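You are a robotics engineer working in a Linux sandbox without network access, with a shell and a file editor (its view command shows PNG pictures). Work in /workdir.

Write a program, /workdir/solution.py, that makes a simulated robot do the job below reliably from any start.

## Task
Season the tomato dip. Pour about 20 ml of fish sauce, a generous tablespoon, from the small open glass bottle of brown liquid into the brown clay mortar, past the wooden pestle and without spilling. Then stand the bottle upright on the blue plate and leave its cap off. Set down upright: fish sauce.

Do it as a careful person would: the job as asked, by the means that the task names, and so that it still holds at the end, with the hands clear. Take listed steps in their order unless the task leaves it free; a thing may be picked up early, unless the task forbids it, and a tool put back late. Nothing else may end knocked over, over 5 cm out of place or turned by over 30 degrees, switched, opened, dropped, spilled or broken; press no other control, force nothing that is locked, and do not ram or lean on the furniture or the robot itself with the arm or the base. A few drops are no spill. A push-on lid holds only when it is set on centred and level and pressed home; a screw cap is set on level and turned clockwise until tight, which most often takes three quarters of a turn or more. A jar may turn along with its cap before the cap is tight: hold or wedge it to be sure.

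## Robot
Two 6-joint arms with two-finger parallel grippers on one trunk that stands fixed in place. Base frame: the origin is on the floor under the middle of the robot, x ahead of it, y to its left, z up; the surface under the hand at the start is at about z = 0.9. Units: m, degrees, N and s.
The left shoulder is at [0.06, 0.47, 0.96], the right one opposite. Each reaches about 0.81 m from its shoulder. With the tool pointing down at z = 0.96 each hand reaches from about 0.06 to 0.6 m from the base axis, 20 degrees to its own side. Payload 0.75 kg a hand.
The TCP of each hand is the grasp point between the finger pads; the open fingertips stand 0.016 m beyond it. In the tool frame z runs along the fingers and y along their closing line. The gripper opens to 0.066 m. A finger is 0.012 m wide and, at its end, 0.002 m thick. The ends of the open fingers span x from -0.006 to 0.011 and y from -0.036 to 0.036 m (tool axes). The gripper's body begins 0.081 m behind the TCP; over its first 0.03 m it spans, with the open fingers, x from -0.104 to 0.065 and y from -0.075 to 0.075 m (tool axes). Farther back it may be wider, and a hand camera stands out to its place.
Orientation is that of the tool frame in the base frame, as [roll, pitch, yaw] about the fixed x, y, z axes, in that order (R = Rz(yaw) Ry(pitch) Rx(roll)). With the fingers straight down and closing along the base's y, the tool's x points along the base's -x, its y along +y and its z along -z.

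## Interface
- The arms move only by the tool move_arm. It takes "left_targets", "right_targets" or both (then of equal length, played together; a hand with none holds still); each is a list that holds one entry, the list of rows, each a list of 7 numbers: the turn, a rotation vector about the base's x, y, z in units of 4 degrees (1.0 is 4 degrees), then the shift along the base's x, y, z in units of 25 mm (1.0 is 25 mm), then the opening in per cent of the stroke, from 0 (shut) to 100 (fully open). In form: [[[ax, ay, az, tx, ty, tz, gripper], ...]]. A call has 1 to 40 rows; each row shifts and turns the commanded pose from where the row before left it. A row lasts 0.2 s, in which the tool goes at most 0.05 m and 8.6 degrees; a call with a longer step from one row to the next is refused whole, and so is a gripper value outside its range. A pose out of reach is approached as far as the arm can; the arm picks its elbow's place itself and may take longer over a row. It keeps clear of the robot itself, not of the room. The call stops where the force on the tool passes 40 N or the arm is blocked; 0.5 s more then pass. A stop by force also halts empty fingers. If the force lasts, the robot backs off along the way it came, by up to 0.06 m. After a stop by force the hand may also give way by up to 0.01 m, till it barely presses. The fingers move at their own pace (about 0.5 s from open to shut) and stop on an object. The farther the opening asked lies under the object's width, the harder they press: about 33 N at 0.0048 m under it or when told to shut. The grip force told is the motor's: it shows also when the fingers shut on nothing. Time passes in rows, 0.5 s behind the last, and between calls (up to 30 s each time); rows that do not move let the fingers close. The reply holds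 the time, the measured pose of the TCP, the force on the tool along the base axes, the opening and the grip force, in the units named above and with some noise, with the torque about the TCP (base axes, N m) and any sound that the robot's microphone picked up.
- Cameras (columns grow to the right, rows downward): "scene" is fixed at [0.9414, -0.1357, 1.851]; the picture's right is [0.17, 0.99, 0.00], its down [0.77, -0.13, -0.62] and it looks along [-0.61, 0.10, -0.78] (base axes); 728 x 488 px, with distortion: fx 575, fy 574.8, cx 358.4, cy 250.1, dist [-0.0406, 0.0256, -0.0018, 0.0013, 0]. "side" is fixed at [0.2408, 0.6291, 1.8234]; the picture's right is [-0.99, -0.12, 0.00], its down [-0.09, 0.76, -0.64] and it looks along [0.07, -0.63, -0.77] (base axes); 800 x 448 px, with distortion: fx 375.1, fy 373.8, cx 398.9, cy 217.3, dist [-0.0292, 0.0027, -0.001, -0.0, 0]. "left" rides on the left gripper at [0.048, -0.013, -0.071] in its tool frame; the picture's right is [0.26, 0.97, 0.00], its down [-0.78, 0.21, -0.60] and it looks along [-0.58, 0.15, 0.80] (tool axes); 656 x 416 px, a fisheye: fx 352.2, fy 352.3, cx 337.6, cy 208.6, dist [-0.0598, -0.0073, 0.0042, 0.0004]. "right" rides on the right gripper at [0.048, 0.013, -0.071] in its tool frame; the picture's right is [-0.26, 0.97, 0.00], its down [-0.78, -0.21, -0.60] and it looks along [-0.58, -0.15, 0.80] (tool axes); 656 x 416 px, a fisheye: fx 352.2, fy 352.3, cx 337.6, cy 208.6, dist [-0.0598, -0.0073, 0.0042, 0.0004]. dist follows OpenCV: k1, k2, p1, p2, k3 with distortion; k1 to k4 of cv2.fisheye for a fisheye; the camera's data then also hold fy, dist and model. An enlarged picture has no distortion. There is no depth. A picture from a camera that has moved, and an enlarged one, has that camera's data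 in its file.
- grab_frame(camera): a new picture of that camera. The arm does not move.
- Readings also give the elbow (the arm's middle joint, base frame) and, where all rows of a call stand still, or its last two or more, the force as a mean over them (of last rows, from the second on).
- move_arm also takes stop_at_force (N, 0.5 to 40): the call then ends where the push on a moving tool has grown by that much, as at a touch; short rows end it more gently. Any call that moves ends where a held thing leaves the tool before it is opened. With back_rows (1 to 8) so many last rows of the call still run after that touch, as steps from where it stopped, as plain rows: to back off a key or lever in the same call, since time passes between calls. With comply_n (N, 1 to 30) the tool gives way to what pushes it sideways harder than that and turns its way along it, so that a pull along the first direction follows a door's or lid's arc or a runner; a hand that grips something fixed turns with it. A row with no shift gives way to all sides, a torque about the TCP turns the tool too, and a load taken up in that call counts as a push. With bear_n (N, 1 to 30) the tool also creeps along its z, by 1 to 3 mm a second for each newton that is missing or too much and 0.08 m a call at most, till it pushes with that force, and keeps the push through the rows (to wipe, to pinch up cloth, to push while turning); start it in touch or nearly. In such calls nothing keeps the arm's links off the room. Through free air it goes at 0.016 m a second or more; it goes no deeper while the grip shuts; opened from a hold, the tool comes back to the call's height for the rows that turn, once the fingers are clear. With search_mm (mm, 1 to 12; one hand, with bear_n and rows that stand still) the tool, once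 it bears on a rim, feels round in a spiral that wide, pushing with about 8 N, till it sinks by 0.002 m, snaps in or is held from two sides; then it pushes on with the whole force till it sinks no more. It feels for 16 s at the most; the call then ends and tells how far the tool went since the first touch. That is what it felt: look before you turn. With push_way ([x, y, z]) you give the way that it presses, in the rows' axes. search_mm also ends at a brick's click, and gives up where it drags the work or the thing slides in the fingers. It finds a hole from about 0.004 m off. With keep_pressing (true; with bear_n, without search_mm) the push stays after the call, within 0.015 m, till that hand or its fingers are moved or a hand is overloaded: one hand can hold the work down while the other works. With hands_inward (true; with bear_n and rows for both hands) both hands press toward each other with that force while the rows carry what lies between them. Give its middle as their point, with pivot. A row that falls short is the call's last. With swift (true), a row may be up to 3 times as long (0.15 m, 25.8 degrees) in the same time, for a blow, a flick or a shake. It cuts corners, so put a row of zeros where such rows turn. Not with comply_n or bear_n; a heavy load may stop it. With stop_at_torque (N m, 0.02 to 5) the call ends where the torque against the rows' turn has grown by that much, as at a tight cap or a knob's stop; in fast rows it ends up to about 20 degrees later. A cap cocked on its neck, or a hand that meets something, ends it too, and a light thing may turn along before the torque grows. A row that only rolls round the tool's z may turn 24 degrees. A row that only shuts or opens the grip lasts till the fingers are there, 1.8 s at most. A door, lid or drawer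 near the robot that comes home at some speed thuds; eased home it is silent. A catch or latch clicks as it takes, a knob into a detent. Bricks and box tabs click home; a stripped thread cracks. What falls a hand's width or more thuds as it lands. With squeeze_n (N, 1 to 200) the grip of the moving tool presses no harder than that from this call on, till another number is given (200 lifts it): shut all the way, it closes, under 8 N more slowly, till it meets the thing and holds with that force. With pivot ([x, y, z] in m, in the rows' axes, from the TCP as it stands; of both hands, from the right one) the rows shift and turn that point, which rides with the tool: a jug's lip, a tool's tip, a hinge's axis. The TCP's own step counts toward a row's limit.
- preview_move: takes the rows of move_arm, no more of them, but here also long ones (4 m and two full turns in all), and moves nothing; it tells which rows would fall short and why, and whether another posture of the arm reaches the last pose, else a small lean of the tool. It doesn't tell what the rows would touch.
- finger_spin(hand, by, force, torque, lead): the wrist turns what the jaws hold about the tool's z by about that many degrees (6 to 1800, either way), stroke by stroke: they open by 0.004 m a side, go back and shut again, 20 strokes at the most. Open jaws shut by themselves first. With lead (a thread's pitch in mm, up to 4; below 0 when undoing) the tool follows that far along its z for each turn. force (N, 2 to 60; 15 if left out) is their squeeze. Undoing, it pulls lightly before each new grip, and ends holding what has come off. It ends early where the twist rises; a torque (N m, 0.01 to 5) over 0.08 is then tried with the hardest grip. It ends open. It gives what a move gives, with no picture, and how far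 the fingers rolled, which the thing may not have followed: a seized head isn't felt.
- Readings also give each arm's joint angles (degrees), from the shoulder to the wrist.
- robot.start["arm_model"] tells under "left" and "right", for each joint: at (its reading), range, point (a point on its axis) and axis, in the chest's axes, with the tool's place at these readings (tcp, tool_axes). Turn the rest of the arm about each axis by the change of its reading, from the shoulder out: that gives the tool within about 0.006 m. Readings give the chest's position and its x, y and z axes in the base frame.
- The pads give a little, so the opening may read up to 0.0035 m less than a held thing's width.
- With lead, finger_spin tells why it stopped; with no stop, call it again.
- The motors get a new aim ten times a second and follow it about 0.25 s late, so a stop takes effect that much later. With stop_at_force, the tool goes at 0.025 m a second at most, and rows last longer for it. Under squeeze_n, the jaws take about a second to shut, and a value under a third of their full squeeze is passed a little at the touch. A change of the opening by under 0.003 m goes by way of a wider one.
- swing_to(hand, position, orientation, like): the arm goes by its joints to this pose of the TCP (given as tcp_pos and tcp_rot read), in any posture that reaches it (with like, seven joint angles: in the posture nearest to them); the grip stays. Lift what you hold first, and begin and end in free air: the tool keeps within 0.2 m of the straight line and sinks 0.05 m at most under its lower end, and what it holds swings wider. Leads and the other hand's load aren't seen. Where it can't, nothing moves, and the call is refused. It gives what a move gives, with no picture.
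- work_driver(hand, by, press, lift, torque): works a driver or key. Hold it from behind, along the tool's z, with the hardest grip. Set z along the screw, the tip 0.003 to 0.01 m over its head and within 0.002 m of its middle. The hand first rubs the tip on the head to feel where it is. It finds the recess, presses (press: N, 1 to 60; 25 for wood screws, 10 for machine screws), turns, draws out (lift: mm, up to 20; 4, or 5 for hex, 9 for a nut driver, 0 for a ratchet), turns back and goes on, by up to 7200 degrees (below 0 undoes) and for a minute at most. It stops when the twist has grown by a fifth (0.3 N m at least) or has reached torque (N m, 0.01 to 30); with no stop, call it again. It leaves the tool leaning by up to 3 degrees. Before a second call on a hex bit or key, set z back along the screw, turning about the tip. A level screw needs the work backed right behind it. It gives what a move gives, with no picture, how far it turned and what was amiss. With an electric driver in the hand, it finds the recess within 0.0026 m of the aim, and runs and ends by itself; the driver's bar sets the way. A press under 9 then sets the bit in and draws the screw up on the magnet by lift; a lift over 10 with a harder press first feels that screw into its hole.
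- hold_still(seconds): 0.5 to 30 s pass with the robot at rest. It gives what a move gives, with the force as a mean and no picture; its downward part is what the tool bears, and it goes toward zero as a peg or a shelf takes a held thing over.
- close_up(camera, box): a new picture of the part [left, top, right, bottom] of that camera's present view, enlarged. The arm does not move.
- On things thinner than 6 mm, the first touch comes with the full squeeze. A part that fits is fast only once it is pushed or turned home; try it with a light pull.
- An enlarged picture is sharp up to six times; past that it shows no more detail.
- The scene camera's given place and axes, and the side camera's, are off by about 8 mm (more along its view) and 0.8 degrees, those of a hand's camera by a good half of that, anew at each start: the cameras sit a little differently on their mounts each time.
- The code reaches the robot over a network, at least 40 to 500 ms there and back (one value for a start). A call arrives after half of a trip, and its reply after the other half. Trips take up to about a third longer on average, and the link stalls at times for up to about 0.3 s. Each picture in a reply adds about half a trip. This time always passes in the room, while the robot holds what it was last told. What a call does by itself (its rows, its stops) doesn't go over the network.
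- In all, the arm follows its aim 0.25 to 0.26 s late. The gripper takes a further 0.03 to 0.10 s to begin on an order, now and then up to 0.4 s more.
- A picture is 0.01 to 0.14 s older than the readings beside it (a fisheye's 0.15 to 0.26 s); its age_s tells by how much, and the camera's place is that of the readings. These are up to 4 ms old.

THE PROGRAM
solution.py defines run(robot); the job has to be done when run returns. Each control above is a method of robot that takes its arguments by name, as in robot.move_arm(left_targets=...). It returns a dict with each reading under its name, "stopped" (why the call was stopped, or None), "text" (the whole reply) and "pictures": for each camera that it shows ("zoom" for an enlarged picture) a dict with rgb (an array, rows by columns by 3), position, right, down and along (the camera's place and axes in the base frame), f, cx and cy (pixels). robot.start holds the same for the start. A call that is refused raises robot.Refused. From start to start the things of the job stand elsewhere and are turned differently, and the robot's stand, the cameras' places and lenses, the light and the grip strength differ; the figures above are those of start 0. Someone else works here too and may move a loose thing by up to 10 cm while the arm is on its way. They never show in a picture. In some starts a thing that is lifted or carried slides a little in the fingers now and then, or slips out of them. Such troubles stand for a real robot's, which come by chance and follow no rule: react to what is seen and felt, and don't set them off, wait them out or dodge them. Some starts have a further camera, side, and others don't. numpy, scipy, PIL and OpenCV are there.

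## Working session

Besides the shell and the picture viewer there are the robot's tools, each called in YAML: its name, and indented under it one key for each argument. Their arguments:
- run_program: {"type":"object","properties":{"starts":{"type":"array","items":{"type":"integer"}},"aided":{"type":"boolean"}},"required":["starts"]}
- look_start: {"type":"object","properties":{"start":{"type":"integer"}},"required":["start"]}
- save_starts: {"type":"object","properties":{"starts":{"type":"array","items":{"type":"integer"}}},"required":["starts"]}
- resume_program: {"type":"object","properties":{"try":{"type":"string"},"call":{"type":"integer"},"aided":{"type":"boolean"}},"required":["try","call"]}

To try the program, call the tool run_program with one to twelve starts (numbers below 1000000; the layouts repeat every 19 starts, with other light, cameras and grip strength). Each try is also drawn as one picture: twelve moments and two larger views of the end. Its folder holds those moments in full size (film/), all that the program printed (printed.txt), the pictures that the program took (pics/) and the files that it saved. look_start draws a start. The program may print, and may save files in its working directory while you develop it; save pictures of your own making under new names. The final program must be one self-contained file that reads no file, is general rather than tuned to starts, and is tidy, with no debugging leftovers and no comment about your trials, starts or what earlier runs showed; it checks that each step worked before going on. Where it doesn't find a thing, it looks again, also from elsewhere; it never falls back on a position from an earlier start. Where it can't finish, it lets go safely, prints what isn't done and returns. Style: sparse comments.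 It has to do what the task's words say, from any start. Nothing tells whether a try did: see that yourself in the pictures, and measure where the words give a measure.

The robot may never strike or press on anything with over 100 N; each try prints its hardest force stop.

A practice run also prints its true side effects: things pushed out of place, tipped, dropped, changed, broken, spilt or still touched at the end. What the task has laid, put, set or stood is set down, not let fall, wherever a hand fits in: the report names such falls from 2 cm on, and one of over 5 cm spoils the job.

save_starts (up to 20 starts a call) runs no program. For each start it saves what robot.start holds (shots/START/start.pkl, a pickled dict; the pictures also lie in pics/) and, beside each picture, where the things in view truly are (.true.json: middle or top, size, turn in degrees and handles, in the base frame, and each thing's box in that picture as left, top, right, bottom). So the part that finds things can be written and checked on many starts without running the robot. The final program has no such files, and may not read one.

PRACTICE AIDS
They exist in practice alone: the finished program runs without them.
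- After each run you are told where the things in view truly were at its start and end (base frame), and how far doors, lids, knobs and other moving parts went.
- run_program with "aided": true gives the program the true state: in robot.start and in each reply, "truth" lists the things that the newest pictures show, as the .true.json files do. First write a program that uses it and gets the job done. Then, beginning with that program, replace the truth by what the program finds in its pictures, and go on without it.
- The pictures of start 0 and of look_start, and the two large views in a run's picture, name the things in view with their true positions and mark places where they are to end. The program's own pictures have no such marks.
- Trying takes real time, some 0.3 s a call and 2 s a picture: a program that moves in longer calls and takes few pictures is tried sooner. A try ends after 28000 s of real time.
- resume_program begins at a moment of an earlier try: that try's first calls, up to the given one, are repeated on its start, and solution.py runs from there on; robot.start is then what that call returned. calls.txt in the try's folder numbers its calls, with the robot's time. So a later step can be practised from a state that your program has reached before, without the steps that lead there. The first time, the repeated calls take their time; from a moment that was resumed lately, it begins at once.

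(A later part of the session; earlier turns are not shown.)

View /workdir/runs/011_start62/film.png

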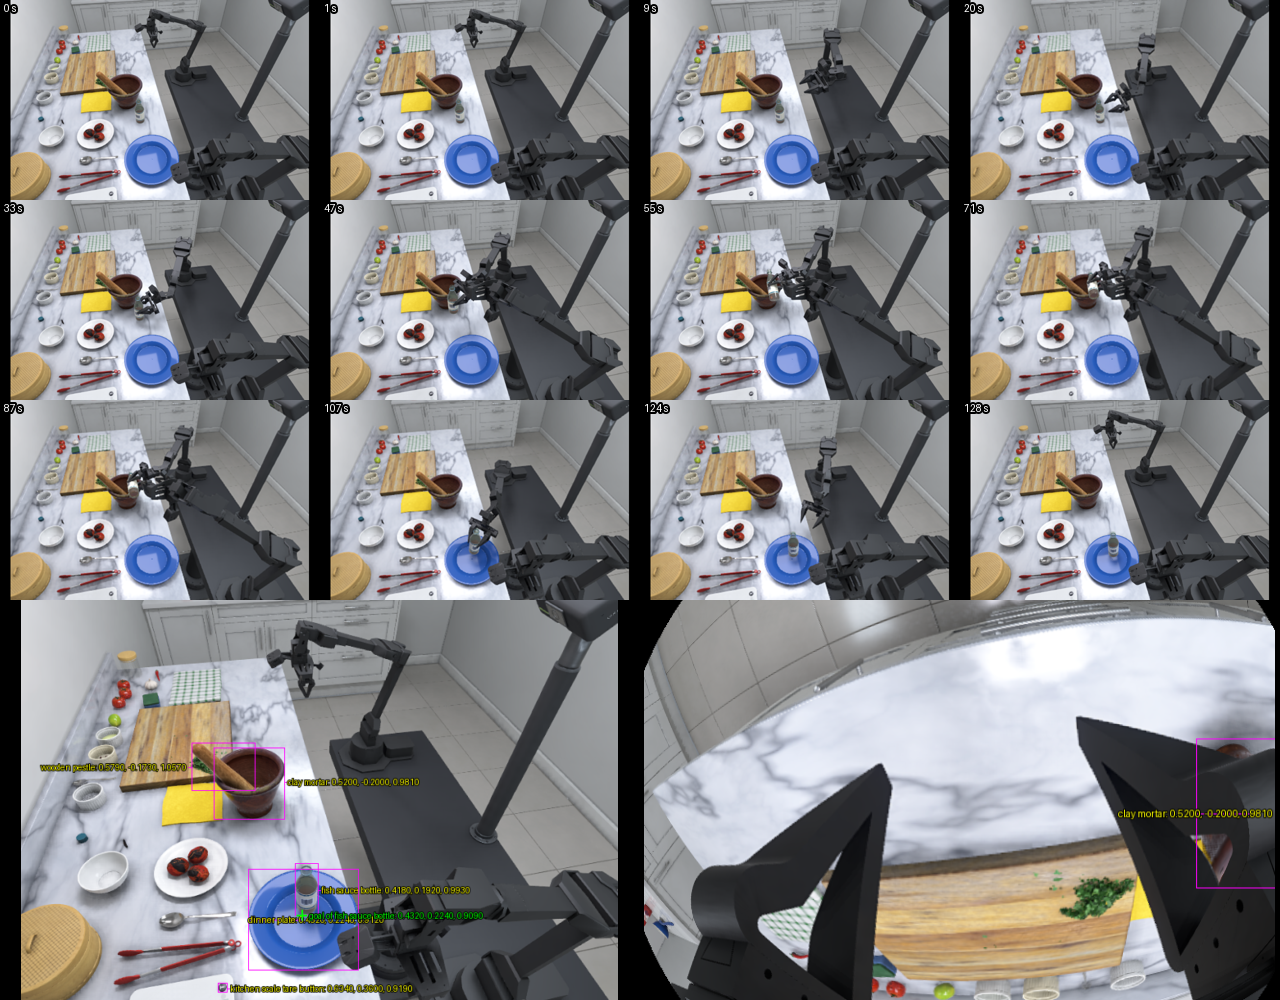

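```bash
cd /workdir; ls; wc -l src/*; cat src/a_head.py; cat src/d_job.py
```

```text
__pycache__
build.sh
dev
old
pics
runs
shots
solution.py
src
start0
   67 src/a_head.py
  275 src/b_vision.py
  178 src/c_arm.py
  409 src/d_job.py
  148 src/z_run.py
 1077 total
"""Pour about 20 ml of fish sauce into the mortar, then stand the bottle on the blue plate."""
import itertools

import cv2
import numpy as np
from scipy.spatial.distance import cdist
from scipy.spatial.transform import Rotation as Rot

UP = np.array([0.0, 0.0, 1.0])
COUNTER = 0.9
WORK_MIDDLE, WORK_SPAN = np.array([0.47, 0.0, COUNTER]), (0.24, 0.5, 0)

# The things' shapes, in m from their foot.
BODY_R, BORE_R, RING_R = 0.026, 0.024, 0.0138
BANDS = ((0.0292, 0.034), (0.090, 0.095))
LABEL_TOP, RING_Z, MOUTH_Z, LIP_R = 0.097, 0.155, 0.173, 0.01
PLATE_R, PLATE_FLAT_R, PLATE_RIM, PLATE_FLOOR = 0.134, 0.065, 0.023, 0.009
MORTAR_R, MORTAR_H, MORTAR_FOOT_R = 0.106, 0.162, 0.062
PESTLE_R, PESTLE_LEAN, PESTLE_LENGTH = 0.025, 28, 0.3

GRIP_Z, GRIP_PITCH, STANDOFF = 0.08, 14, 0.13
AIM_R = 0.043
DOSE_ML, SHORT_ML = 20.0, 1.7
ML_PER_M = np.pi * BORE_R ** 2 * 1e6
# The sauce reaches the lip at this tilt, less one degree for so many ml in the bottle.
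LAST_DROP_TILT, ML_PER_DEGREE = 97.0, 10.0


class Failed(Exception):
    pass


def unit(v):
    return v / (np.linalg.norm(v) + 1e-12)


def turn(axis, degrees):
    return Rot.from_rotvec(np.radians(degrees) * unit(np.asarray(axis, float))).as_matrix()


def angle_between(a, b):
    return np.degrees(np.arctan2(np.linalg.norm(np.cross(a, b)), a @ b))


def turn_onto(a, b):
    return turn(np.cross(a, b), angle_between(a, b))


def heading(azimuth):
    return np.array([np.cos(np.radians(azimuth)), np.sin(np.radians(azimuth)), 0.0])


def side_grip(azimuth):
    """Tool axes for a grip from the side, the hand camera below and looking up the bottle."""
    return turn(UP, azimuth) @ turn([0, 1, 0], 90 + GRIP_PITCH)


def box_grid(centre, span, step):
    axes = [np.arange(-round(s / step), round(s / step) + 1) * step for s in span]
    return centre + np.stack(np.meshgrid(*axes, indexing='ij'), -1).reshape(-1, 3)


def pestle_axis(mortar, azimuth, n):
    way = heading(azimuth) * np.sin(np.radians(PESTLE_LEAN)) + UP * np.cos(np.radians(PESTLE_LEAN))
    return mortar + 0.025 * UP - 0.005 * heading(azimuth) + np.linspace(0.02, PESTLE_LENGTH - 0.01, n)[:, None] * way


def bottle_balls(foot, axis):
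    return np.array([[*(foot + z * axis), r] for z, r in (
        (0.024, 0.03), (0.05, 0.029), (0.08, 0.029), (0.105, 0.026), (0.135, 0.018), (0.163, 0.015))])


def gap_between(a, b):
    return (cdist(a[:, :3], b[:, :3]) - a[:, 3:] - b[:, 3]).min()


def overall(margins):
    """One mark for a set of margins, led by the smallest; below zero none will do."""
    margins = np.array(margins)
    return -np.log(np.exp(-3 * margins).mean()) / 3 if margins.min() > 0 else -np.inf


class Job:
    def __init__(self, robot):
        self.robot = robot
        self.arms = [Arm(robot, 'left'), Arm(robot, 'right')]
        self.eyes = {arm: Camera(robot, arm.hand, arm) for arm in self.arms}
        self.fixed = [Camera(robot, name) for name in ('scene', 'side') if name in robot.start['pictures']]
        self.counter = COUNTER
        self.bottle = self.mortar = self.plate = self.pestle = None
        self.pestle_votes = 0
        self.arm = self.held = self.taken_from = None
        self.full = self.last_tilt = None
        self.poured, self.drops, self.dosed = 0.0, 0.0, False

    def other(self, arm):
        return self.arms[arm is self.arms[0]]

    # Finding things

    @staticmethod
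    def spot_bottle(camera, near, span):
        if max(span) > 0.07:
            near, span = search_bottle(camera.frame(), near, span)[0], (0.015, 0.015, 0)
        pic = camera.zoom(near + 0.09 * UP, 0.1 + max(span))
        foot, _, fits = fit_bottle(pic, *search_bottle(pic, near, span, step=0.002), 1.0, (0.01, 0.01, 0.0003))
        return foot, max(fits[2], fits.mean()) * (fits[2] > 0.3)

    @staticmethod
    def spot_mortar(camera, near, span):
        return find_mortar(camera.frame(), near, span)

    @staticmethod
    def spot_plate(camera, near, span):
        return find_plate(camera.frame(), near, span)

    def locate(self, name, near=WORK_MIDDLE, span=WORK_SPAN):
        """Where the bottle, mortar or plate stands: from the fixed cameras, else from a free hand's."""
        spot, near = getattr(self, 'spot_' + name), np.array([*near[:2], self.counter])
        sightings = []
        for camera in itertools.chain(self.fixed, self.other_views(near)):
            sightings.append(spot(camera, near, span))
            place, seen = max(sightings, key=lambda s: s[1])
            if seen > (0.6 if len(sightings) < len(self.fixed) else 0.35):
                setattr(self, name, place)
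                if camera.arm:
                    self.go_home(camera.arm)
                return
        raise Failed(f'the {name} was not found')

    def locate_again(self, name):
        self.locate(name, getattr(self, name), (0.15, 0.15, 0))

    def has_moved(self, name):
        """Look again with the hand in the way: only a clear shift replaces what is known."""
        before = getattr(self, name)
        self.locate_again(name)
        if np.linalg.norm(getattr(self, name) - before) > 0.022:
            return True
        setattr(self, name, before)
        return False

    def other_views(self, place):
        for arm in sorted(self.arms, key=lambda a: np.linalg.norm(a.shoulder - place)):
            if not self.load(arm):
                self.go_home(arm)
                for _ in self.viewpoints(arm, place + 0.08 * UP, (0.42, 0.5), self.obstacles(arm), 2):
                    yield self.eyes[arm]
                self.go_home(arm)

    def locate_pestle(self):
        azimuths = np.arange(0, 360, 5)
        for pic in (camera.frame() for camera in self.fixed):
            self.pestle_votes += pestle_scores(pic, find_mortar(pic, self.mortar, (0.06, 0.06, 0))[0], azimuths)
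        self.pestle = azimuths[self.pestle_votes.argmax()]

    def survey(self):
        self.locate('mortar')
        self.locate_pestle()
        self.locate('plate')
        self.locate('bottle')

    def align_cameras(self):
        """Shift the fixed cameras so that they see the standing bottle where the hand finds it."""
        self.counter, blind = self.bottle[2], []
        for camera in self.fixed:
            foot, seen = self.spot_bottle(camera, self.bottle, (0.06, 0.06, 0))
            if seen > 0.35:
                camera.place = camera.place + self.bottle - foot
            else:
                blind.append(camera)
        self.fixed.sort(key=lambda camera: camera in blind)

    def sight(self, arm, foot, axis, span):
        """The bottle's foot and axis from the arm's own camera, or None."""
        eye = self.eyes[arm]
        for reach, step in ((0.016, 0.002), (span, 0.004)):
            pic = eye.frame() if reach > 0.05 else eye.zoom(foot + 0.115 * axis, 0.055 + reach)
            near, leaning = search_bottle(pic, foot, (reach, reach, min(reach, 0.04)), axis, (-6, -3, 0, 3, 6), step)
            near, leaning, fits = fit_bottle(pic, near, leaning, 6.0)
            if fits[1] > 0.4 and fits[2] > 0.3:
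                return near, leaning
        return None

    # Planning

    def load(self, arm):
        return [bottle_balls(*self.held)] if arm is self.arm and self.held else []

    def obstacles(self, arm):
        """The other arm, and the bottle where it stands."""
        other, stands = self.other(arm), self.bottle is not None and not self.held
        return [other.balls(other.q, self.load(other))] + [bottle_balls(self.bottle, UP) for _ in range(stands)]

    def pestle_balls(self):
        return np.column_stack([pestle_axis(self.mortar, self.pestle, 12), [PESTLE_R] * 12])

    def clearance(self, balls, others=()):
        X, r = balls[:, :3], balls[:, 3]
        floor, gaps = self.counter, [gap_between(balls, other) for other in others]
        if self.plate is not None:
            floor = floor + PLATE_RIM * (np.linalg.norm((X - self.plate)[:, :2], axis=1) < PLATE_R + 0.5 * r)
        if self.pestle is not None:
            d = X - self.mortar
            beside = np.hypot(d[:, 0], d[:, 1]) - np.interp(d[:, 2], (0, 0.11), (MORTAR_FOOT_R, MORTAR_R))
            gaps += [(np.hypot(beside.clip(0), (d[:, 2] - MORTAR_H).clip(0)) - r).min(),
                     gap_between(balls, self.pestle_balls())]
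        return min((X[:, 2] - floor - r).min() + 0.01, *gaps)

    def rate(self, arm, poses, load=(), margins=()):
        margins = list(margins)
        for p, R in poses:
            q = arm.ik(p, R)
            if q is None or arm.freedom(q) < 0 or q[3] * q[4] * arm.shoulder[1] < 0:
                return -np.inf
            margins += [arm.freedom(q), (self.clearance(arm.balls(q, load)) - 0.005) / 0.025]
        return overall(margins)

    def in_hand(self):
        """The bottle's foot and axis in tool axes, as it is or will be held."""
        return self.held or (-GRIP_Z * side_grip(0)[2], side_grip(0)[2])

    def upright(self, azimuth):
        R = side_grip(azimuth)
        return turn_onto(R @ self.in_hand()[1], UP) @ R

    def plan_stand(self, arm, foot, give=0.0):
        """Mark, foot and hand azimuth for the bottle standing here, or up to give nearer to the arm."""
        plans, nearer = [], unit((arm.shoulder - foot) * [1, 1, 0])
        for azimuth, short in itertools.product(range(-90, 91, 5), np.arange(0, give + 0.001, 0.01)):
            R = self.upright(azimuth)
            p = foot + short * nearer - R @ self.in_hand()[0]
            mark = self.rate(arm, [(p, R), (p + 0.04 * UP, R), (p - STANDOFF * R[:, 2], R)])
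            plans.append((mark - 15 * short, foot + short * nearer, azimuth))
        return max(plans, key=lambda plan: plan[0])

    def pour_poses(self, bearing, azimuth, way, height, swivel=0):
        """From upright beside the mortar to tipped over it; from the third on, only the wrist rolls."""
        foot, axis = self.in_hand()
        rolled = [self.upright(azimuth) @ turn(UP, way * roll) for roll in (34, 68, 96, 90)]
        forward = unit(rolled[-1] @ axis * [1, 1, 0])
        mouth = self.mortar + AIM_R * heading(bearing) - 0.01 * forward + (MORTAR_H + height) * UP
        p = mouth - rolled[-1] @ (foot + MOUTH_Z * axis)
        return [(p - back * forward, R) for back, R in zip((0.11, 0.055, 0, 0), [self.upright(azimuth + swivel)] + rolled)]

    def plan_pour(self, arm):
        plans, load = [], [bottle_balls(*self.in_hand())]
        for bearing in range(0, 360, 20):
            stream = np.array([[*(self.mortar + AIM_R * heading(bearing) + z * UP), 0] for z in (0.07, 0.12, 0.17, 0.22)])
            past_pestle = gap_between(stream, self.pestle_balls()) / 0.035
            if past_pestle > 0.8:
                for plan in itertools.product([bearing], range(-70, 71, 10), (1, -1), (0.07, 0.085, 0.1)):
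                    poses = self.pour_poses(*plan)
                    detour = 3 * np.linalg.norm((poses[0][0] - self.bottle)[:2]) + 40 * (plan[3] - 0.07)
                    plans.append((self.rate(arm, poses, load, [past_pestle]) - detour, plan))
        mark, plan = max(plans, key=lambda plan: plan[0])
        # Upright, the bottle is turned toward the free hand, which reads its level.
        for swivel in -np.sign(arm.shoulder[1]) * np.arange(50, -1, -10):
            if self.rate(arm, self.pour_poses(*plan, swivel)[:1], load) > 0.6:
                break
        return mark, (*plan, swivel)

    def plan_plate(self, arm):
        return self.plan_stand(arm, self.plate + PLATE_FLOOR * UP, PLATE_FLAT_R - BODY_R - 0.009)

    def plan_aside(self):
        """Foot and hand azimuth on the counter, as near as can be to where the bottle was taken from."""
        spots = box_grid(self.taken_from, (0.08, 0.08, 0), 0.02)
        spots = spots[np.linalg.norm(spots - self.taken_from, axis=1).argsort()]
        for arms in (self.arms if self.dosed else [self.arm], [self.arm]):
            for foot in spots:
                clear = (np.linalg.norm((foot - self.plate)[:2]) > PLATE_R + BODY_R + 0.01
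                         and np.linalg.norm((foot - self.mortar)[:2]) > MORTAR_R + BODY_R + 0.01)
                if clear and all(self.plan_stand(arm, foot)[0] > 0 for arm in arms):
                    return self.plan_stand(self.arm, foot)[1:]
        raise Failed('no free place for the bottle')

    def choose_arm(self):
        """The arm for what is left to do. One that pours but can't reach the plate hands on by way of the counter."""
        options = []
        for arm, branch in itertools.product(self.arms, (1, -1)):
            arm.work_branch = branch
            to_bottle, to_plate = self.plan_stand(arm, self.bottle)[0], self.plan_plate(arm)[0]
            marks = [to_plate, to_plate] if self.dosed else [self.plan_pour(arm)[0], max(to_plate, -1)]
            options.append((np.minimum([to_bottle, *marks], 1.2) @ [1, 2, 1], arm, branch))
        mark, arm, arm.work_branch = max(options, key=lambda option: option[0])
        if mark == -np.inf:
            raise Failed('no arm reaches both the bottle and its goal')
        return arm

    # Moving

    def swing(self, arm, q, others):
        """Go by the joints if the way is clear."""
        gaps = [self.clearance(arm.balls(step), others) for step in np.linspace(arm.q, q, 25)]
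        if min(gaps) < min(0.04, gaps[0] - 0.002, gaps[-1] - 0.002):
            return False
        try:
            arm.swing(q)
        except self.robot.Refused:
            return False
        return True

    def travel(self, arm, p, R):
        """Go straight if the way is clear, else over the top."""
        self.go_home(self.other(arm))
        others, top = self.obstacles(arm), max(arm.p[2], p[2])
        overs = [[(np.r_[arm.p[:2], z], arm.R), (np.r_[p[:2], z], R)] for z in top + np.arange(0, 0.26, 0.05)]
        for via in [[], overs[0][:1]] + overs:
            path = arm.line(via + [(p, R)])
            if path is not None:
                gaps = [self.clearance(arm.balls(q, self.load(arm)), others) for q in [arm.q] + path]
                if min(gaps) > min(0.02, gaps[0] - 0.004, gaps[-1] - 0.004):
                    arm.follow(path)
                    return arm.go(p, R)
        raise Failed('no clear way for the hand')

    def viewpoints(self, arm, target, distances, others, count):
        """Swing the arm's camera to one place after another from where it looks down on the target."""
        views, used = [], []
        for bearing, slope, distance in itertools.product(range(0, 360, 15), (1.3, 1.12), distances):
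            eye = target + distance * unit(heading(bearing) + slope * UP)
            line = np.column_stack([np.linspace(eye, target, 8)[:-2], [0] * 6])
            in_sight = gap_between(line, others[0][:len(arm.HAND)]) / 0.04
            for roll, branch in itertools.product(range(0, 360, 20), (1, -1)):
                q = arm.ik(*self.eyes[arm].tool_pose(eye, target, roll), branch)
                if q is not None and arm.freedom(q) > 0:
                    room = (self.clearance(arm.balls(q), others) - 0.03) / 0.03
                    views.append((overall([arm.freedom(q), room, in_sight]) * slope ** 6, bearing, q))
        for mark, bearing, q in sorted(views, key=lambda view: -view[0]):
            if len(used) < count and mark > 0 and all(abs(bearing - b) > 20 for b in used) and self.swing(arm, q, others):
                used.append(bearing)
                yield

    def go_home(self, arm):
        for _ in range(6):
            if arm.at_home() or self.swing(arm, arm.home, self.obstacles(arm)):
                return
            arm.move((arm.p + 0.04 * UP - 0.02 * arm.R[:, 2], arm.R))

    def back_off(self, arm, distance):
        if distance:
            arm.move((arm.p - distance * arm.R[:, 2], arm.R), step=0.012)

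    # Taking and putting

    def standoff(self, arm):
        mark, _, azimuth = self.plan_stand(arm, self.bottle)
        if mark == -np.inf:
            raise Failed('the bottle is out of reach')
        R = side_grip(azimuth)
        return self.bottle + GRIP_Z * UP - STANDOFF * R[:, 2], R

    def get_ready(self, arm):
        p, R = self.standoff(arm)
        for height in np.arange(0.13, 0.35, 0.04):
            q = arm.ik(p + height * UP, R)
            if q is not None and self.swing(arm, q, self.obstacles(arm)):
                return
        raise Failed('no clear way to the bottle')

    def close_in(self, arm):
        """Bring the open fingers round the bottle, guided by the hand camera. False if it isn't where it was."""
        p, R = self.standoff(arm)
        self.travel(arm, p, R)
        for gap, slack in ((STANDOFF, 0.02), (0.06, 0.02), (0.028, 0.012), (0, 0.008)):
            if gap < STANDOFF:
                arm.go(self.bottle + GRIP_Z * UP - gap * R[:, 2], R, 0.002, step=0.012)
            seen = self.sight(arm, self.bottle, UP, 0.12)
            if seen is None or angle_between(seen[1], UP) > 12:
                self.back_off(arm, STANDOFF - gap)
                self.locate_again('bottle')
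                return False
            error = turn_onto(seen[1], UP) if gap > 0.05 else np.eye(3)
            arm.retrim(error)
            before, self.bottle = self.bottle, arm.p + error @ (seen[0] - arm.p)
            if np.linalg.norm((self.bottle - before)[:2]) > slack:
                self.back_off(arm, STANDOFF - gap)
                self.align_cameras()
                self.locate_again('mortar')
                return False
        return True

    def measure_hold(self):
        """Find how the bottle sits in the fingers, by their opening and the hand camera. True if it sits well."""
        arm, (foot, axis) = self.arm, self.in_hand()
        if arm.width < 0.012:
            self.bottle, self.held = np.r_[(arm.p + arm.R @ foot)[:2], self.counter], None
            return False
        if arm.width < 0.04:
            foot = foot - (foot @ axis + np.interp(arm.width, (0.02, 0.04), (0.14, 0.11))) * axis
        seen = self.sight(arm, arm.p + arm.R @ foot, arm.R @ axis, 0.04)
        foot, axis = self.held = ((seen[0] - arm.p) @ arm.R, seen[1] @ arm.R) if seen else (foot, axis)
        height, outward = -foot @ axis, (foot - (foot @ axis) * axis)[2]
        return abs(height - GRIP_Z) < 0.016 and -0.03 < outward < 0.007 and angle_between(axis, side_grip(0)[2]) < 12

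    def pick(self, arm):
        self.arm = arm
        self.get_ready(arm)
        self.locate_again('bottle')
        for _ in range(6):
            if self.close_in(arm):
                self.align_cameras()
                self.taken_from, height = self.bottle, arm.p[2]
                arm.grip(0)
                self.held = self.in_hand()
                arm.move((arm.p + 0.035 * UP, arm.R), step=0.008)
                if self.measure_hold():
                    return
                self.lower(np.r_[arm.p[:2], height], arm.R)
                self.release()
                self.locate_again('bottle')
        raise Failed('the bottle could not be picked up')

    def lower(self, p, R):
        """Go down toward p. True once the hand no longer follows because the bottle stands."""
        arm, shortfall = self.arm, 0.0
        while arm.p[2] > p[2]:
            height = arm.p[2]
            arm.move((np.r_[p[:2], height - 0.004], R), step=0.003)
            shortfall = max(0.0, shortfall + 0.003 - (height - arm.p[2]))
            if shortfall > 0.005:
                return True
        return False

    def release(self):
        arm = self.arm
        if self.held:
            self.bottle = arm.p + arm.R @ self.held[0]
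            arm.move((arm.p + 0.002 * UP, arm.R))
        arm.grip(100)
        self.held = None
        self.back_off(arm, STANDOFF)

    def hover(self, foot, azimuth):
        R = self.upright(azimuth)
        self.travel(self.arm, foot + 0.035 * UP - R @ self.held[0], R)
        self.measure_hold()
        if not self.held:
            raise Failed('the bottle slipped out')

    def set_down(self, foot, azimuth):
        R = self.upright(azimuth)
        p = foot - R @ self.held[0]
        self.arm.go(p + 0.018 * UP, R, 0.002, step=0.006)
        if not self.lower(p - 0.025 * UP, R):
            raise Failed('the bottle met no support')
        self.release()

    def stand_on_plate(self):
        for _ in range(4):
            self.locate_again('plate')
            mark, foot, azimuth = self.plan_plate(self.arm)
            if mark == -np.inf:
                raise Failed(f'the {self.arm.hand} arm does not reach the plate')
            self.hover(foot, azimuth)
            if not self.has_moved('plate'):
                return self.set_down(foot, azimuth)
        raise Failed('the plate keeps moving')

    def withdraw(self):
        """Stand what is held on the counter, and take both hands home."""
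        if self.held:
            self.measure_hold()
        if self.held:
            self.level_off()
            self.has_moved('mortar')
            self.has_moved('plate')
            place = self.plan_aside()
            self.hover(*place)
            self.set_down(*place)
        for arm in self.arms:
            if arm.opening < 100:
                arm.grip(100)
            self.go_home(arm)
```

```bash
cd /workdir; cat src/b_vision.py
```

```text
def sample(img, uv, outside=0.0):
    flat = np.nan_to_num(uv, nan=-9).clip(-9, 9999).astype(np.float32).reshape(-1, 2)
    pad = -len(flat) % 1024
    grid = np.pad(flat, ((0, pad), (0, 0))).reshape(-1, 1024, 2)
    out = cv2.remap(img, grid, None, cv2.INTER_LINEAR, borderValue=(outside,) * 4)
    return out.reshape(-1, *img.shape[2:])[:len(flat)].reshape(uv.shape[:-1] + img.shape[2:])


def project(pic, X):
    d = np.asarray(X) - pic['position']
    x, y, z = d @ pic['right'], d @ pic['down'], d @ pic['along']
    k = pic.get('dist')
    if pic.get('model') == 'fisheye':
        r = np.hypot(x, y) + 1e-9
        t = np.minimum(np.arctan2(r, z), 1.5)
        t2 = t * t
        s = t * (1 + t2 * (k[0] + t2 * (k[1] + t2 * (k[2] + t2 * k[3])))) / r
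        a, b = x * s, y * s
    else:
        z = np.maximum(z, 1e-3)
        a, b = x / z, y / z
        if k is not None:
            r2 = np.minimum(a * a + b * b, 3)
            g = 1 + r2 * (k[0] + r2 * (k[1] + r2 * k[4]))
            a, b = (a * g + 2 * k[2] * a * b + k[3] * (r2 + 2 * a * a),
                    b * g + k[2] * (r2 + 2 * b * b) + 2 * k[3] * a * b)
    return np.stack([pic['cx'] + pic['f'] * a, pic['cy'] + pic.get('fy', pic['f']) * b], -1)


def white_of(pic):
    px = pic['rgb'][::4, ::4].reshape(-1, 3).astype(float)
    top, low = px.max(1), px.min(1)
    grey = px[(top < 250) & (low > 90) & (top - low < 0.25 * top)]
    if len(grey) < 50:
        return np.ones(3)
    return np.median(grey / grey.mean(1, keepdims=True), 0)


def colours(pic, blur=0.7):
    rgb = pic['rgb'].astype(np.float32) / np.float32(pic['white'])
    return cv2.split(cv2.GaussianBlur(rgb, (0, 0), blur))


def tealness(pic):
    if 'teal' not in pic:
        r, g, b = colours(pic)
        t = (g - r - 1.5 * np.maximum(b - g - 0.6 * (g - r), 0) - 1.2 * np.maximum(g - b, 0)) / (g + 25)
        pic['teal'] = np.clip(t / 0.35, 0, 1).astype(np.float32)
    return pic['teal']


def facing(foot, axis, eye):
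    """Unit vectors across the bottle, toward the eye and sideways, and the half angle in view."""
    d = eye - foot
    d = d - (d * axis).sum(-1, keepdims=True) * axis
    n = np.linalg.norm(d, axis=-1, keepdims=True) + 1e-9
    return d / n, np.cross(axis, d / n), np.arccos(np.minimum(BODY_R / n, 0.9))


def bottle_scores(pic, teal, feet, axis, gap):
    """How well the two label bands and the neck ring show for bottles with their feet here."""
    out = []
    for F in np.array_split(feet, len(feet) // 5000 + 1):
        u, v, half = (a[:, None] for a in facing(F, axis, pic['position']))

        def at(angle, r, z):
            return sample(teal, project(pic, F[:, None] + r * (np.cos(angle) * u + np.sin(angle) * v) + z * axis))

        arc = half * np.linspace(-0.75, 0.75, 7)[:, None]
        parts = []
        for lo, hi in BANDS:
            z = (lo + hi) / 2
            parts.append(at(arc, BODY_R, z) - np.maximum(at(arc, BODY_R, z + gap), at(arc, BODY_R, z - gap)))
        arc = np.linspace(0, 2 * np.pi, 10, endpoint=False)[:, None]
        parts.append(at(arc, RING_R - 0.0012, RING_Z) - np.maximum(
            at(arc, RING_R + 0.005, RING_Z - 0.005 * np.cos(arc) * np.sign(pic['position'] @ axis - F[0] @ axis - RING_Z)),
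            at(arc[:1], 0, RING_Z)))
        out.append(np.stack([np.sqrt(np.maximum(p, 0)).mean(1) for p in parts], 1))
    return np.sqrt(np.concatenate(out) + 0.01).sum(1)


def search_bottle(pic, centre, span, axis=UP, leans=(0,), step=0.003):
    """Foot and axis of the likeliest bottle near this place."""
    px_per_m = pic['f'] / np.linalg.norm(centre + 0.1 * axis - pic['position'])
    teal = cv2.GaussianBlur(tealness(pic), (0, 0), max(0.4, 0.5 * step * px_per_m))
    feet, gap = box_grid(centre, span, step), np.clip(8 / px_per_m, 0.005, 0.008)
    band = feet[bottle_scores(pic, teal, feet, axis, gap).argmax()] + BANDS[1][0] * axis
    u, v, _ = facing(centre, axis, pic['position'])
    found = []
    for a, b in itertools.product(leans, leans):
        leaning = turn(u, a) @ turn(v, b) @ axis
        feet = box_grid(band - BANDS[1][0] * leaning, np.minimum(span, 2 * step), step / 1.5)
        scores = bottle_scores(pic, teal, feet, leaning, gap)
        found.append((scores.max(), feet[scores.argmax()], leaning))
    return max(found, key=lambda f: f[0])[1:]


def teal_edges(foot, axis, eye):
    """Points on the outlines of bands and ring, with their tangents, inward steps and part."""
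    u, v, half = facing(foot, axis, eye)
    rows = []
    for part, (lo, hi) in enumerate(BANDS):
        for a in half * np.linspace(-0.85, 0.85, 15):
            out, along = np.cos(a) * u + np.sin(a) * v, np.cos(a) * v - np.sin(a) * u
            rows += [(BODY_R * out + lo * axis, along, axis, part), (BODY_R * out + hi * axis, along, -axis, part)]
        for a in (-half[0], half[0]):
            out = np.cos(a) * u + np.sin(a) * v
            rows += [(BODY_R * out + z * axis, axis, -out, part) for z in np.linspace(lo, hi, 5)[1:4]]
    above = np.sign((eye - foot) @ axis - RING_Z)
    for a in np.linspace(0, 2 * np.pi, 28, endpoint=False):
        out, along = np.cos(a) * u + np.sin(a) * v, np.cos(a) * v - np.sin(a) * u
        z = RING_Z - 0.0007 * above * np.clip(3 * np.cos(a), -1, 1)
        rows.append((RING_R * out + z * axis, along, -out, 2))
    return (np.array(c) for c in zip(*rows))


def fit_bottle(pic, foot, axis=UP, tilt_sd=4.0, foot_sd=(0.03, 0.03, 0.03)):
    """Refine a bottle's pose on the teal edges. Returns foot, axis and the share of each part that fits."""
    teal, foot0, axis0 = tealness(pic), foot, axis
    for reach in (0.005, 0.004, 0.003, 0.002, 0.0015, 0.001, 0.001, 0.001):
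        P, tangent, inward, part = teal_edges(foot, axis, pic['position'])
        X = foot + P
        uv = project(pic, X)
        scale = pic['f'] / np.linalg.norm(X - pic['position'], axis=1)
        n = (project(pic, X + 1e-4 * tangent) - uv)[:, ::-1] * [1, -1]
        n *= np.sign((n * (project(pic, X + 1e-4 * inward) - uv)).sum(1, keepdims=True))
        n /= np.linalg.norm(n, axis=1, keepdims=True) + 1e-12
        span, gap = np.maximum(reach * scale, 2.0), np.clip(0.0006 * scale, 1.0, 3.0)
        s = np.linspace(-1, 1, 41)
        line = uv[:, None] + (span[:, None] * s)[..., None] * n[:, None]
        step = (gap[:, None] * n)[:, None]
        rise = np.nan_to_num(sample(teal, line + step, np.nan) - sample(teal, line - step, np.nan))
        best = (rise * (1 - 0.4 * s * s)).argmax(1)
        strength = rise[np.arange(len(X)), best]
        peak = np.maximum(rise - 0.7 * strength[:, None], 0) * (np.abs(s - s[best, None]) * span[:, None] < 2 * gap[:, None])
        off = span * (peak * s).sum(1) / (peak.sum(1) + 1e-9)
        e1, e2, _ = facing(foot, axis, pic['position'])
        moves = [np.broadcast_to(e, P.shape) for e in np.eye(3)] + [np.cross(e, P) for e in (e1, e2)]
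        J = np.stack([((project(pic, X + 1e-5 * m) - uv) * n).sum(1) / 1e-5 for m in moves], 1)
        lean = np.cross(axis, axis0)
        prior = np.array([*(foot0 - foot), lean @ e1, lean @ e2])
        hold = 1 / np.array([*foot_sd, np.radians(tilt_sd), np.radians(tilt_sd)]) ** 2
        sd, x = np.maximum(0.0003 * scale, 0.6), np.zeros(5)
        for _ in range(4):
            w = np.clip(strength / 0.3, 0, 1) ** 2 / (1 + ((off - J @ x) / (0.4 * span)) ** 2) / sd ** 2
            x = np.linalg.solve(J.T @ (w[:, None] * J) + np.diag(hold), J.T @ (w * off) + hold * prior)
        foot, axis = foot + x[:3], Rot.from_rotvec(x[3] * e1 + x[4] * e2).apply(axis)
    good = (strength > 0.15) & (np.abs(off - J @ x) < np.maximum(0.0006 * scale, 1.0))
    return foot, axis, np.array([good[part == k].mean() for k in range(3)])


def sauce_level(pic, foot, axis):
    """Height of the sauce along the bottle's axis and how sharp its edge is, seen on the far wall through the shoulder."""
    r, g, _ = colours(pic, 1.0)
    red = (r - g) / (r + g + 10)
    u, v, _ = facing(foot, axis, pic['position'])
    a = np.radians(np.linspace(-32, 32, 33))
    wall = BORE_R * (np.outer(np.sin(a), v) - np.outer(np.cos(a), u))
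    edges, k = [(0.0, 0.0)], 12
    for slope in np.radians(np.arange(-10, 11, 2)):
        levels = np.arange(0.088, 0.03, -0.0001)
        z = levels[:, None] - wall @ UP / (axis @ UP) + slope * (wall @ v)
        X = foot + wall + z[..., None] * axis
        ray = pic['position'] - X
        climb = (ray @ axis) / np.linalg.norm(np.cross(ray, axis), axis=-1)
        over_label = z + climb * (BORE_R + BODY_R) * np.cos(a) > LABEL_TOP + 0.0015
        strip = np.where(over_label, sample(red, project(pic, X), np.nan), np.nan)
        seen = np.isfinite(strip).sum(1) >= 8
        if seen.sum() > 150:
            strip, levels = strip[seen], levels[seen]
            wet = np.nanmean(np.clip((strip - np.nanmedian(strip[:100]) - 0.008) / 0.016, 0, 1), 1)
            mean = np.convolve(wet, np.ones(k) / k, 'valid')
            rise = mean[k:] - mean[:-k]
            edges.append((levels[rise.argmax() + k], rise.max()))
    return max(edges, key=lambda edge: edge[1])


def view_shifted(first, second):
    a, b = (cv2.cvtColor(cv2.GaussianBlur(pic['rgb'], (0, 0), 1.5), cv2.COLOR_RGB2GRAY) for pic in (first, second))
    b = cv2.convertScaleAbs(b, alpha=a.mean() / b.mean())
    corners = cv2.goodFeaturesToTrack(a, 200, 0.01, 12)
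    if corners is None:
        return False
    found = cv2.calcOpticalFlowPyrLK(a, b, corners, None, winSize=(31, 31))[0]
    return np.median(np.linalg.norm(found - corners, axis=2)) > 1.1


def stream_area(first, second, lip):
    """Area in mm² that differs below the lip between two pictures from one pose: the falling sauce."""
    a, b = (cv2.GaussianBlur(pic['rgb'].astype(np.float32), (0, 0), 1.5) for pic in (first, second))
    gain = np.median((a / (b + 1))[::4, ::4].reshape(-1, 3), 0)
    a, b = (np.minimum(img, 235 * np.minimum(gain, 1)) for img in (a, b * gain))
    near = np.ones((5, 5), np.uint8)
    change = np.maximum.reduce([a - cv2.dilate(b, near), cv2.erode(b, near) - a,
                                b - cv2.dilate(a, near), cv2.erode(a, near) - b]).max(2)
    fall = project(second, box_grid(lip - 0.036 * UP, (0.014, 0.014, 0.028), 0.014)).astype(np.int32)
    below = cv2.fillConvexPoly(np.zeros(change.shape, np.uint8), cv2.convexHull(fall), 1) > 0
    px_per_mm = second['f'] / np.linalg.norm(lip - second['position']) / 1000
    return (change[below] > 12).sum() / px_per_mm ** 2


def find_round(pic, mask, shade, arcs, centre, span):
    """Place on the counter where an outline of arcs (radius, height, angles from the eye) fits best.

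    The mask finds the thing, the edges of shade refine it. Returns the place and the share of the outline seen.
    """
    def steps(img, feet, gap):
        u, v, _ = (a[:, None] for a in facing(feet, UP, pic['position']))
        edges = []
        for r, z, angles in arcs:
            a = np.radians(angles)[:, None]
            out, mid = np.cos(a) * u + np.sin(a) * v, feet[:, None] + z * UP
            edges.append(sample(img, project(pic, mid + (r - gap) * out), np.nan)
                         - sample(img, project(pic, mid + (r + gap) * out), np.nan))
        return np.nan_to_num(np.hstack(edges))

    for gap, step in ((0.014, 0.008), (0.008, 0.003)):
        feet = box_grid(centre, span, step)
        centre, span = feet[np.maximum(steps(mask, feet, gap), 0).mean(1).argmax()], (0.015, 0.015, 0)
    seen = steps(mask, centre[None], 0.012)[0].clip(0, 1)
    feet = box_grid(centre, (0.012, 0.012, 0), 0.001)
    return feet[(np.abs(steps(shade, feet, 0.003)) @ seen).argmax()], seen.mean()


def find_plate(pic, centre, span):
    r, g, b = colours(pic)
    blue = b - np.maximum(g, r)
    mask = np.clip((blue / (b + 30) - 0.07) / 0.12, 0, 1)
    return find_round(pic, mask, blue, [(PLATE_R, PLATE_RIM, np.arange(0, 360, 6))], centre, span)


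def find_mortar(pic, centre, span):
    r, g, b = colours(pic)
    mask = np.clip(((r - g - 1.1 * np.maximum(g - b, 0)) / (r + 20) - 0.02) / 0.07, 0, 1)
    arcs = [(MORTAR_R, MORTAR_H - 0.006, np.arange(70, 291, 5)), (MORTAR_FOOT_R, 0.004, np.arange(-60, 61, 12))]
    return find_round(pic, mask, g, arcs, centre, span)


def pestle_scores(pic, mortar, azimuths):
    """Length of lone wooden shaft that shows along each way the pestle may lean."""
    r, g, b = colours(pic)
    eye, rim = pic['position'], mortar + MORTAR_H * UP
    clay = np.percentile(sample(g, project(pic, box_grid(rim, (0.06, 0.06, 0), 0.005))), 25)
    wood = np.clip(np.minimum.reduce([(g - b) / (r + 20) / 0.07 - 1, (r - g) / (r + 20) / 0.06 - 1.5,
                                      g / (clay + 5) / 0.4 - 3.2, g / (r + 1) / 0.05 - 10]), 0, 1)
    scores = []
    for az in azimuths:
        X = pestle_axis(mortar, az, 28)
        across = np.cross(X[-1] - X[0], unit(eye - X[0]))
        on, beside = (np.mean([sample(wood, project(pic, X + s * unit(across))) for s in offsets], 0)
                      for offsets in ((-0.012, 0, 0.012), (-0.038, 0.038)))
        through = X + (eye - X) * ((rim[2] - X[:, 2]) / (eye[2] - X[:, 2]))[:, None]
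        shows = (X[:, 2] > rim[2]) | (np.linalg.norm(through - rim, axis=1) < MORTAR_R - 0.015)
        scores.append(((on - 0.7 * beside - 0.3) * shows).mean() * (np.linalg.norm(across) + 0.04))
    return np.array(scores)


def mount_error(pic, p, R):
    """Where the hand camera sits against its given place, in tool axes, from the outline of the open fingers."""
    grey = np.log(cv2.GaussianBlur(pic['rgb'].astype(np.float32).mean(2), (0, 0), 0.7) + 15)
    back, rows = np.linspace(0.003, 0.04, 10), []
    for s in (-1, 1):
        rows += [((-0.001 - 0.34 * b, s * (0.033 + 0.09 * b), 0.016 - b), (-1, 0, 0)) for b in back]
        rows += [((0.009 + 0.32 * b, s * (0.033 + 0.09 * b), 0.016 - b), (1, 0, 0)) for b in back[:3]]
        rows += [((x, s * 0.033, 0.016), (0, 0, 2)) for x in np.linspace(0.001, 0.007, 5)]
    edge, outward = (np.array(c) for c in zip(*rows))
    best = np.zeros(3)
    for span, step, gap in ((0.014, 0.001, 0.0015), (0.0015, 0.00025, 0.0005)):
        shifts = box_grid(best, [span] * 3, step)
        beside, on = (sample(grey, project(pic, p + (edge + s * outward - shifts[:, None]) @ R.T)) for s in (gap, -gap))
        contrast = np.clip(beside - on, 0, 1).mean(1)
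        best = shifts[contrast.argmax()]
    return best if contrast.max() > 0.25 else np.zeros(3)
```

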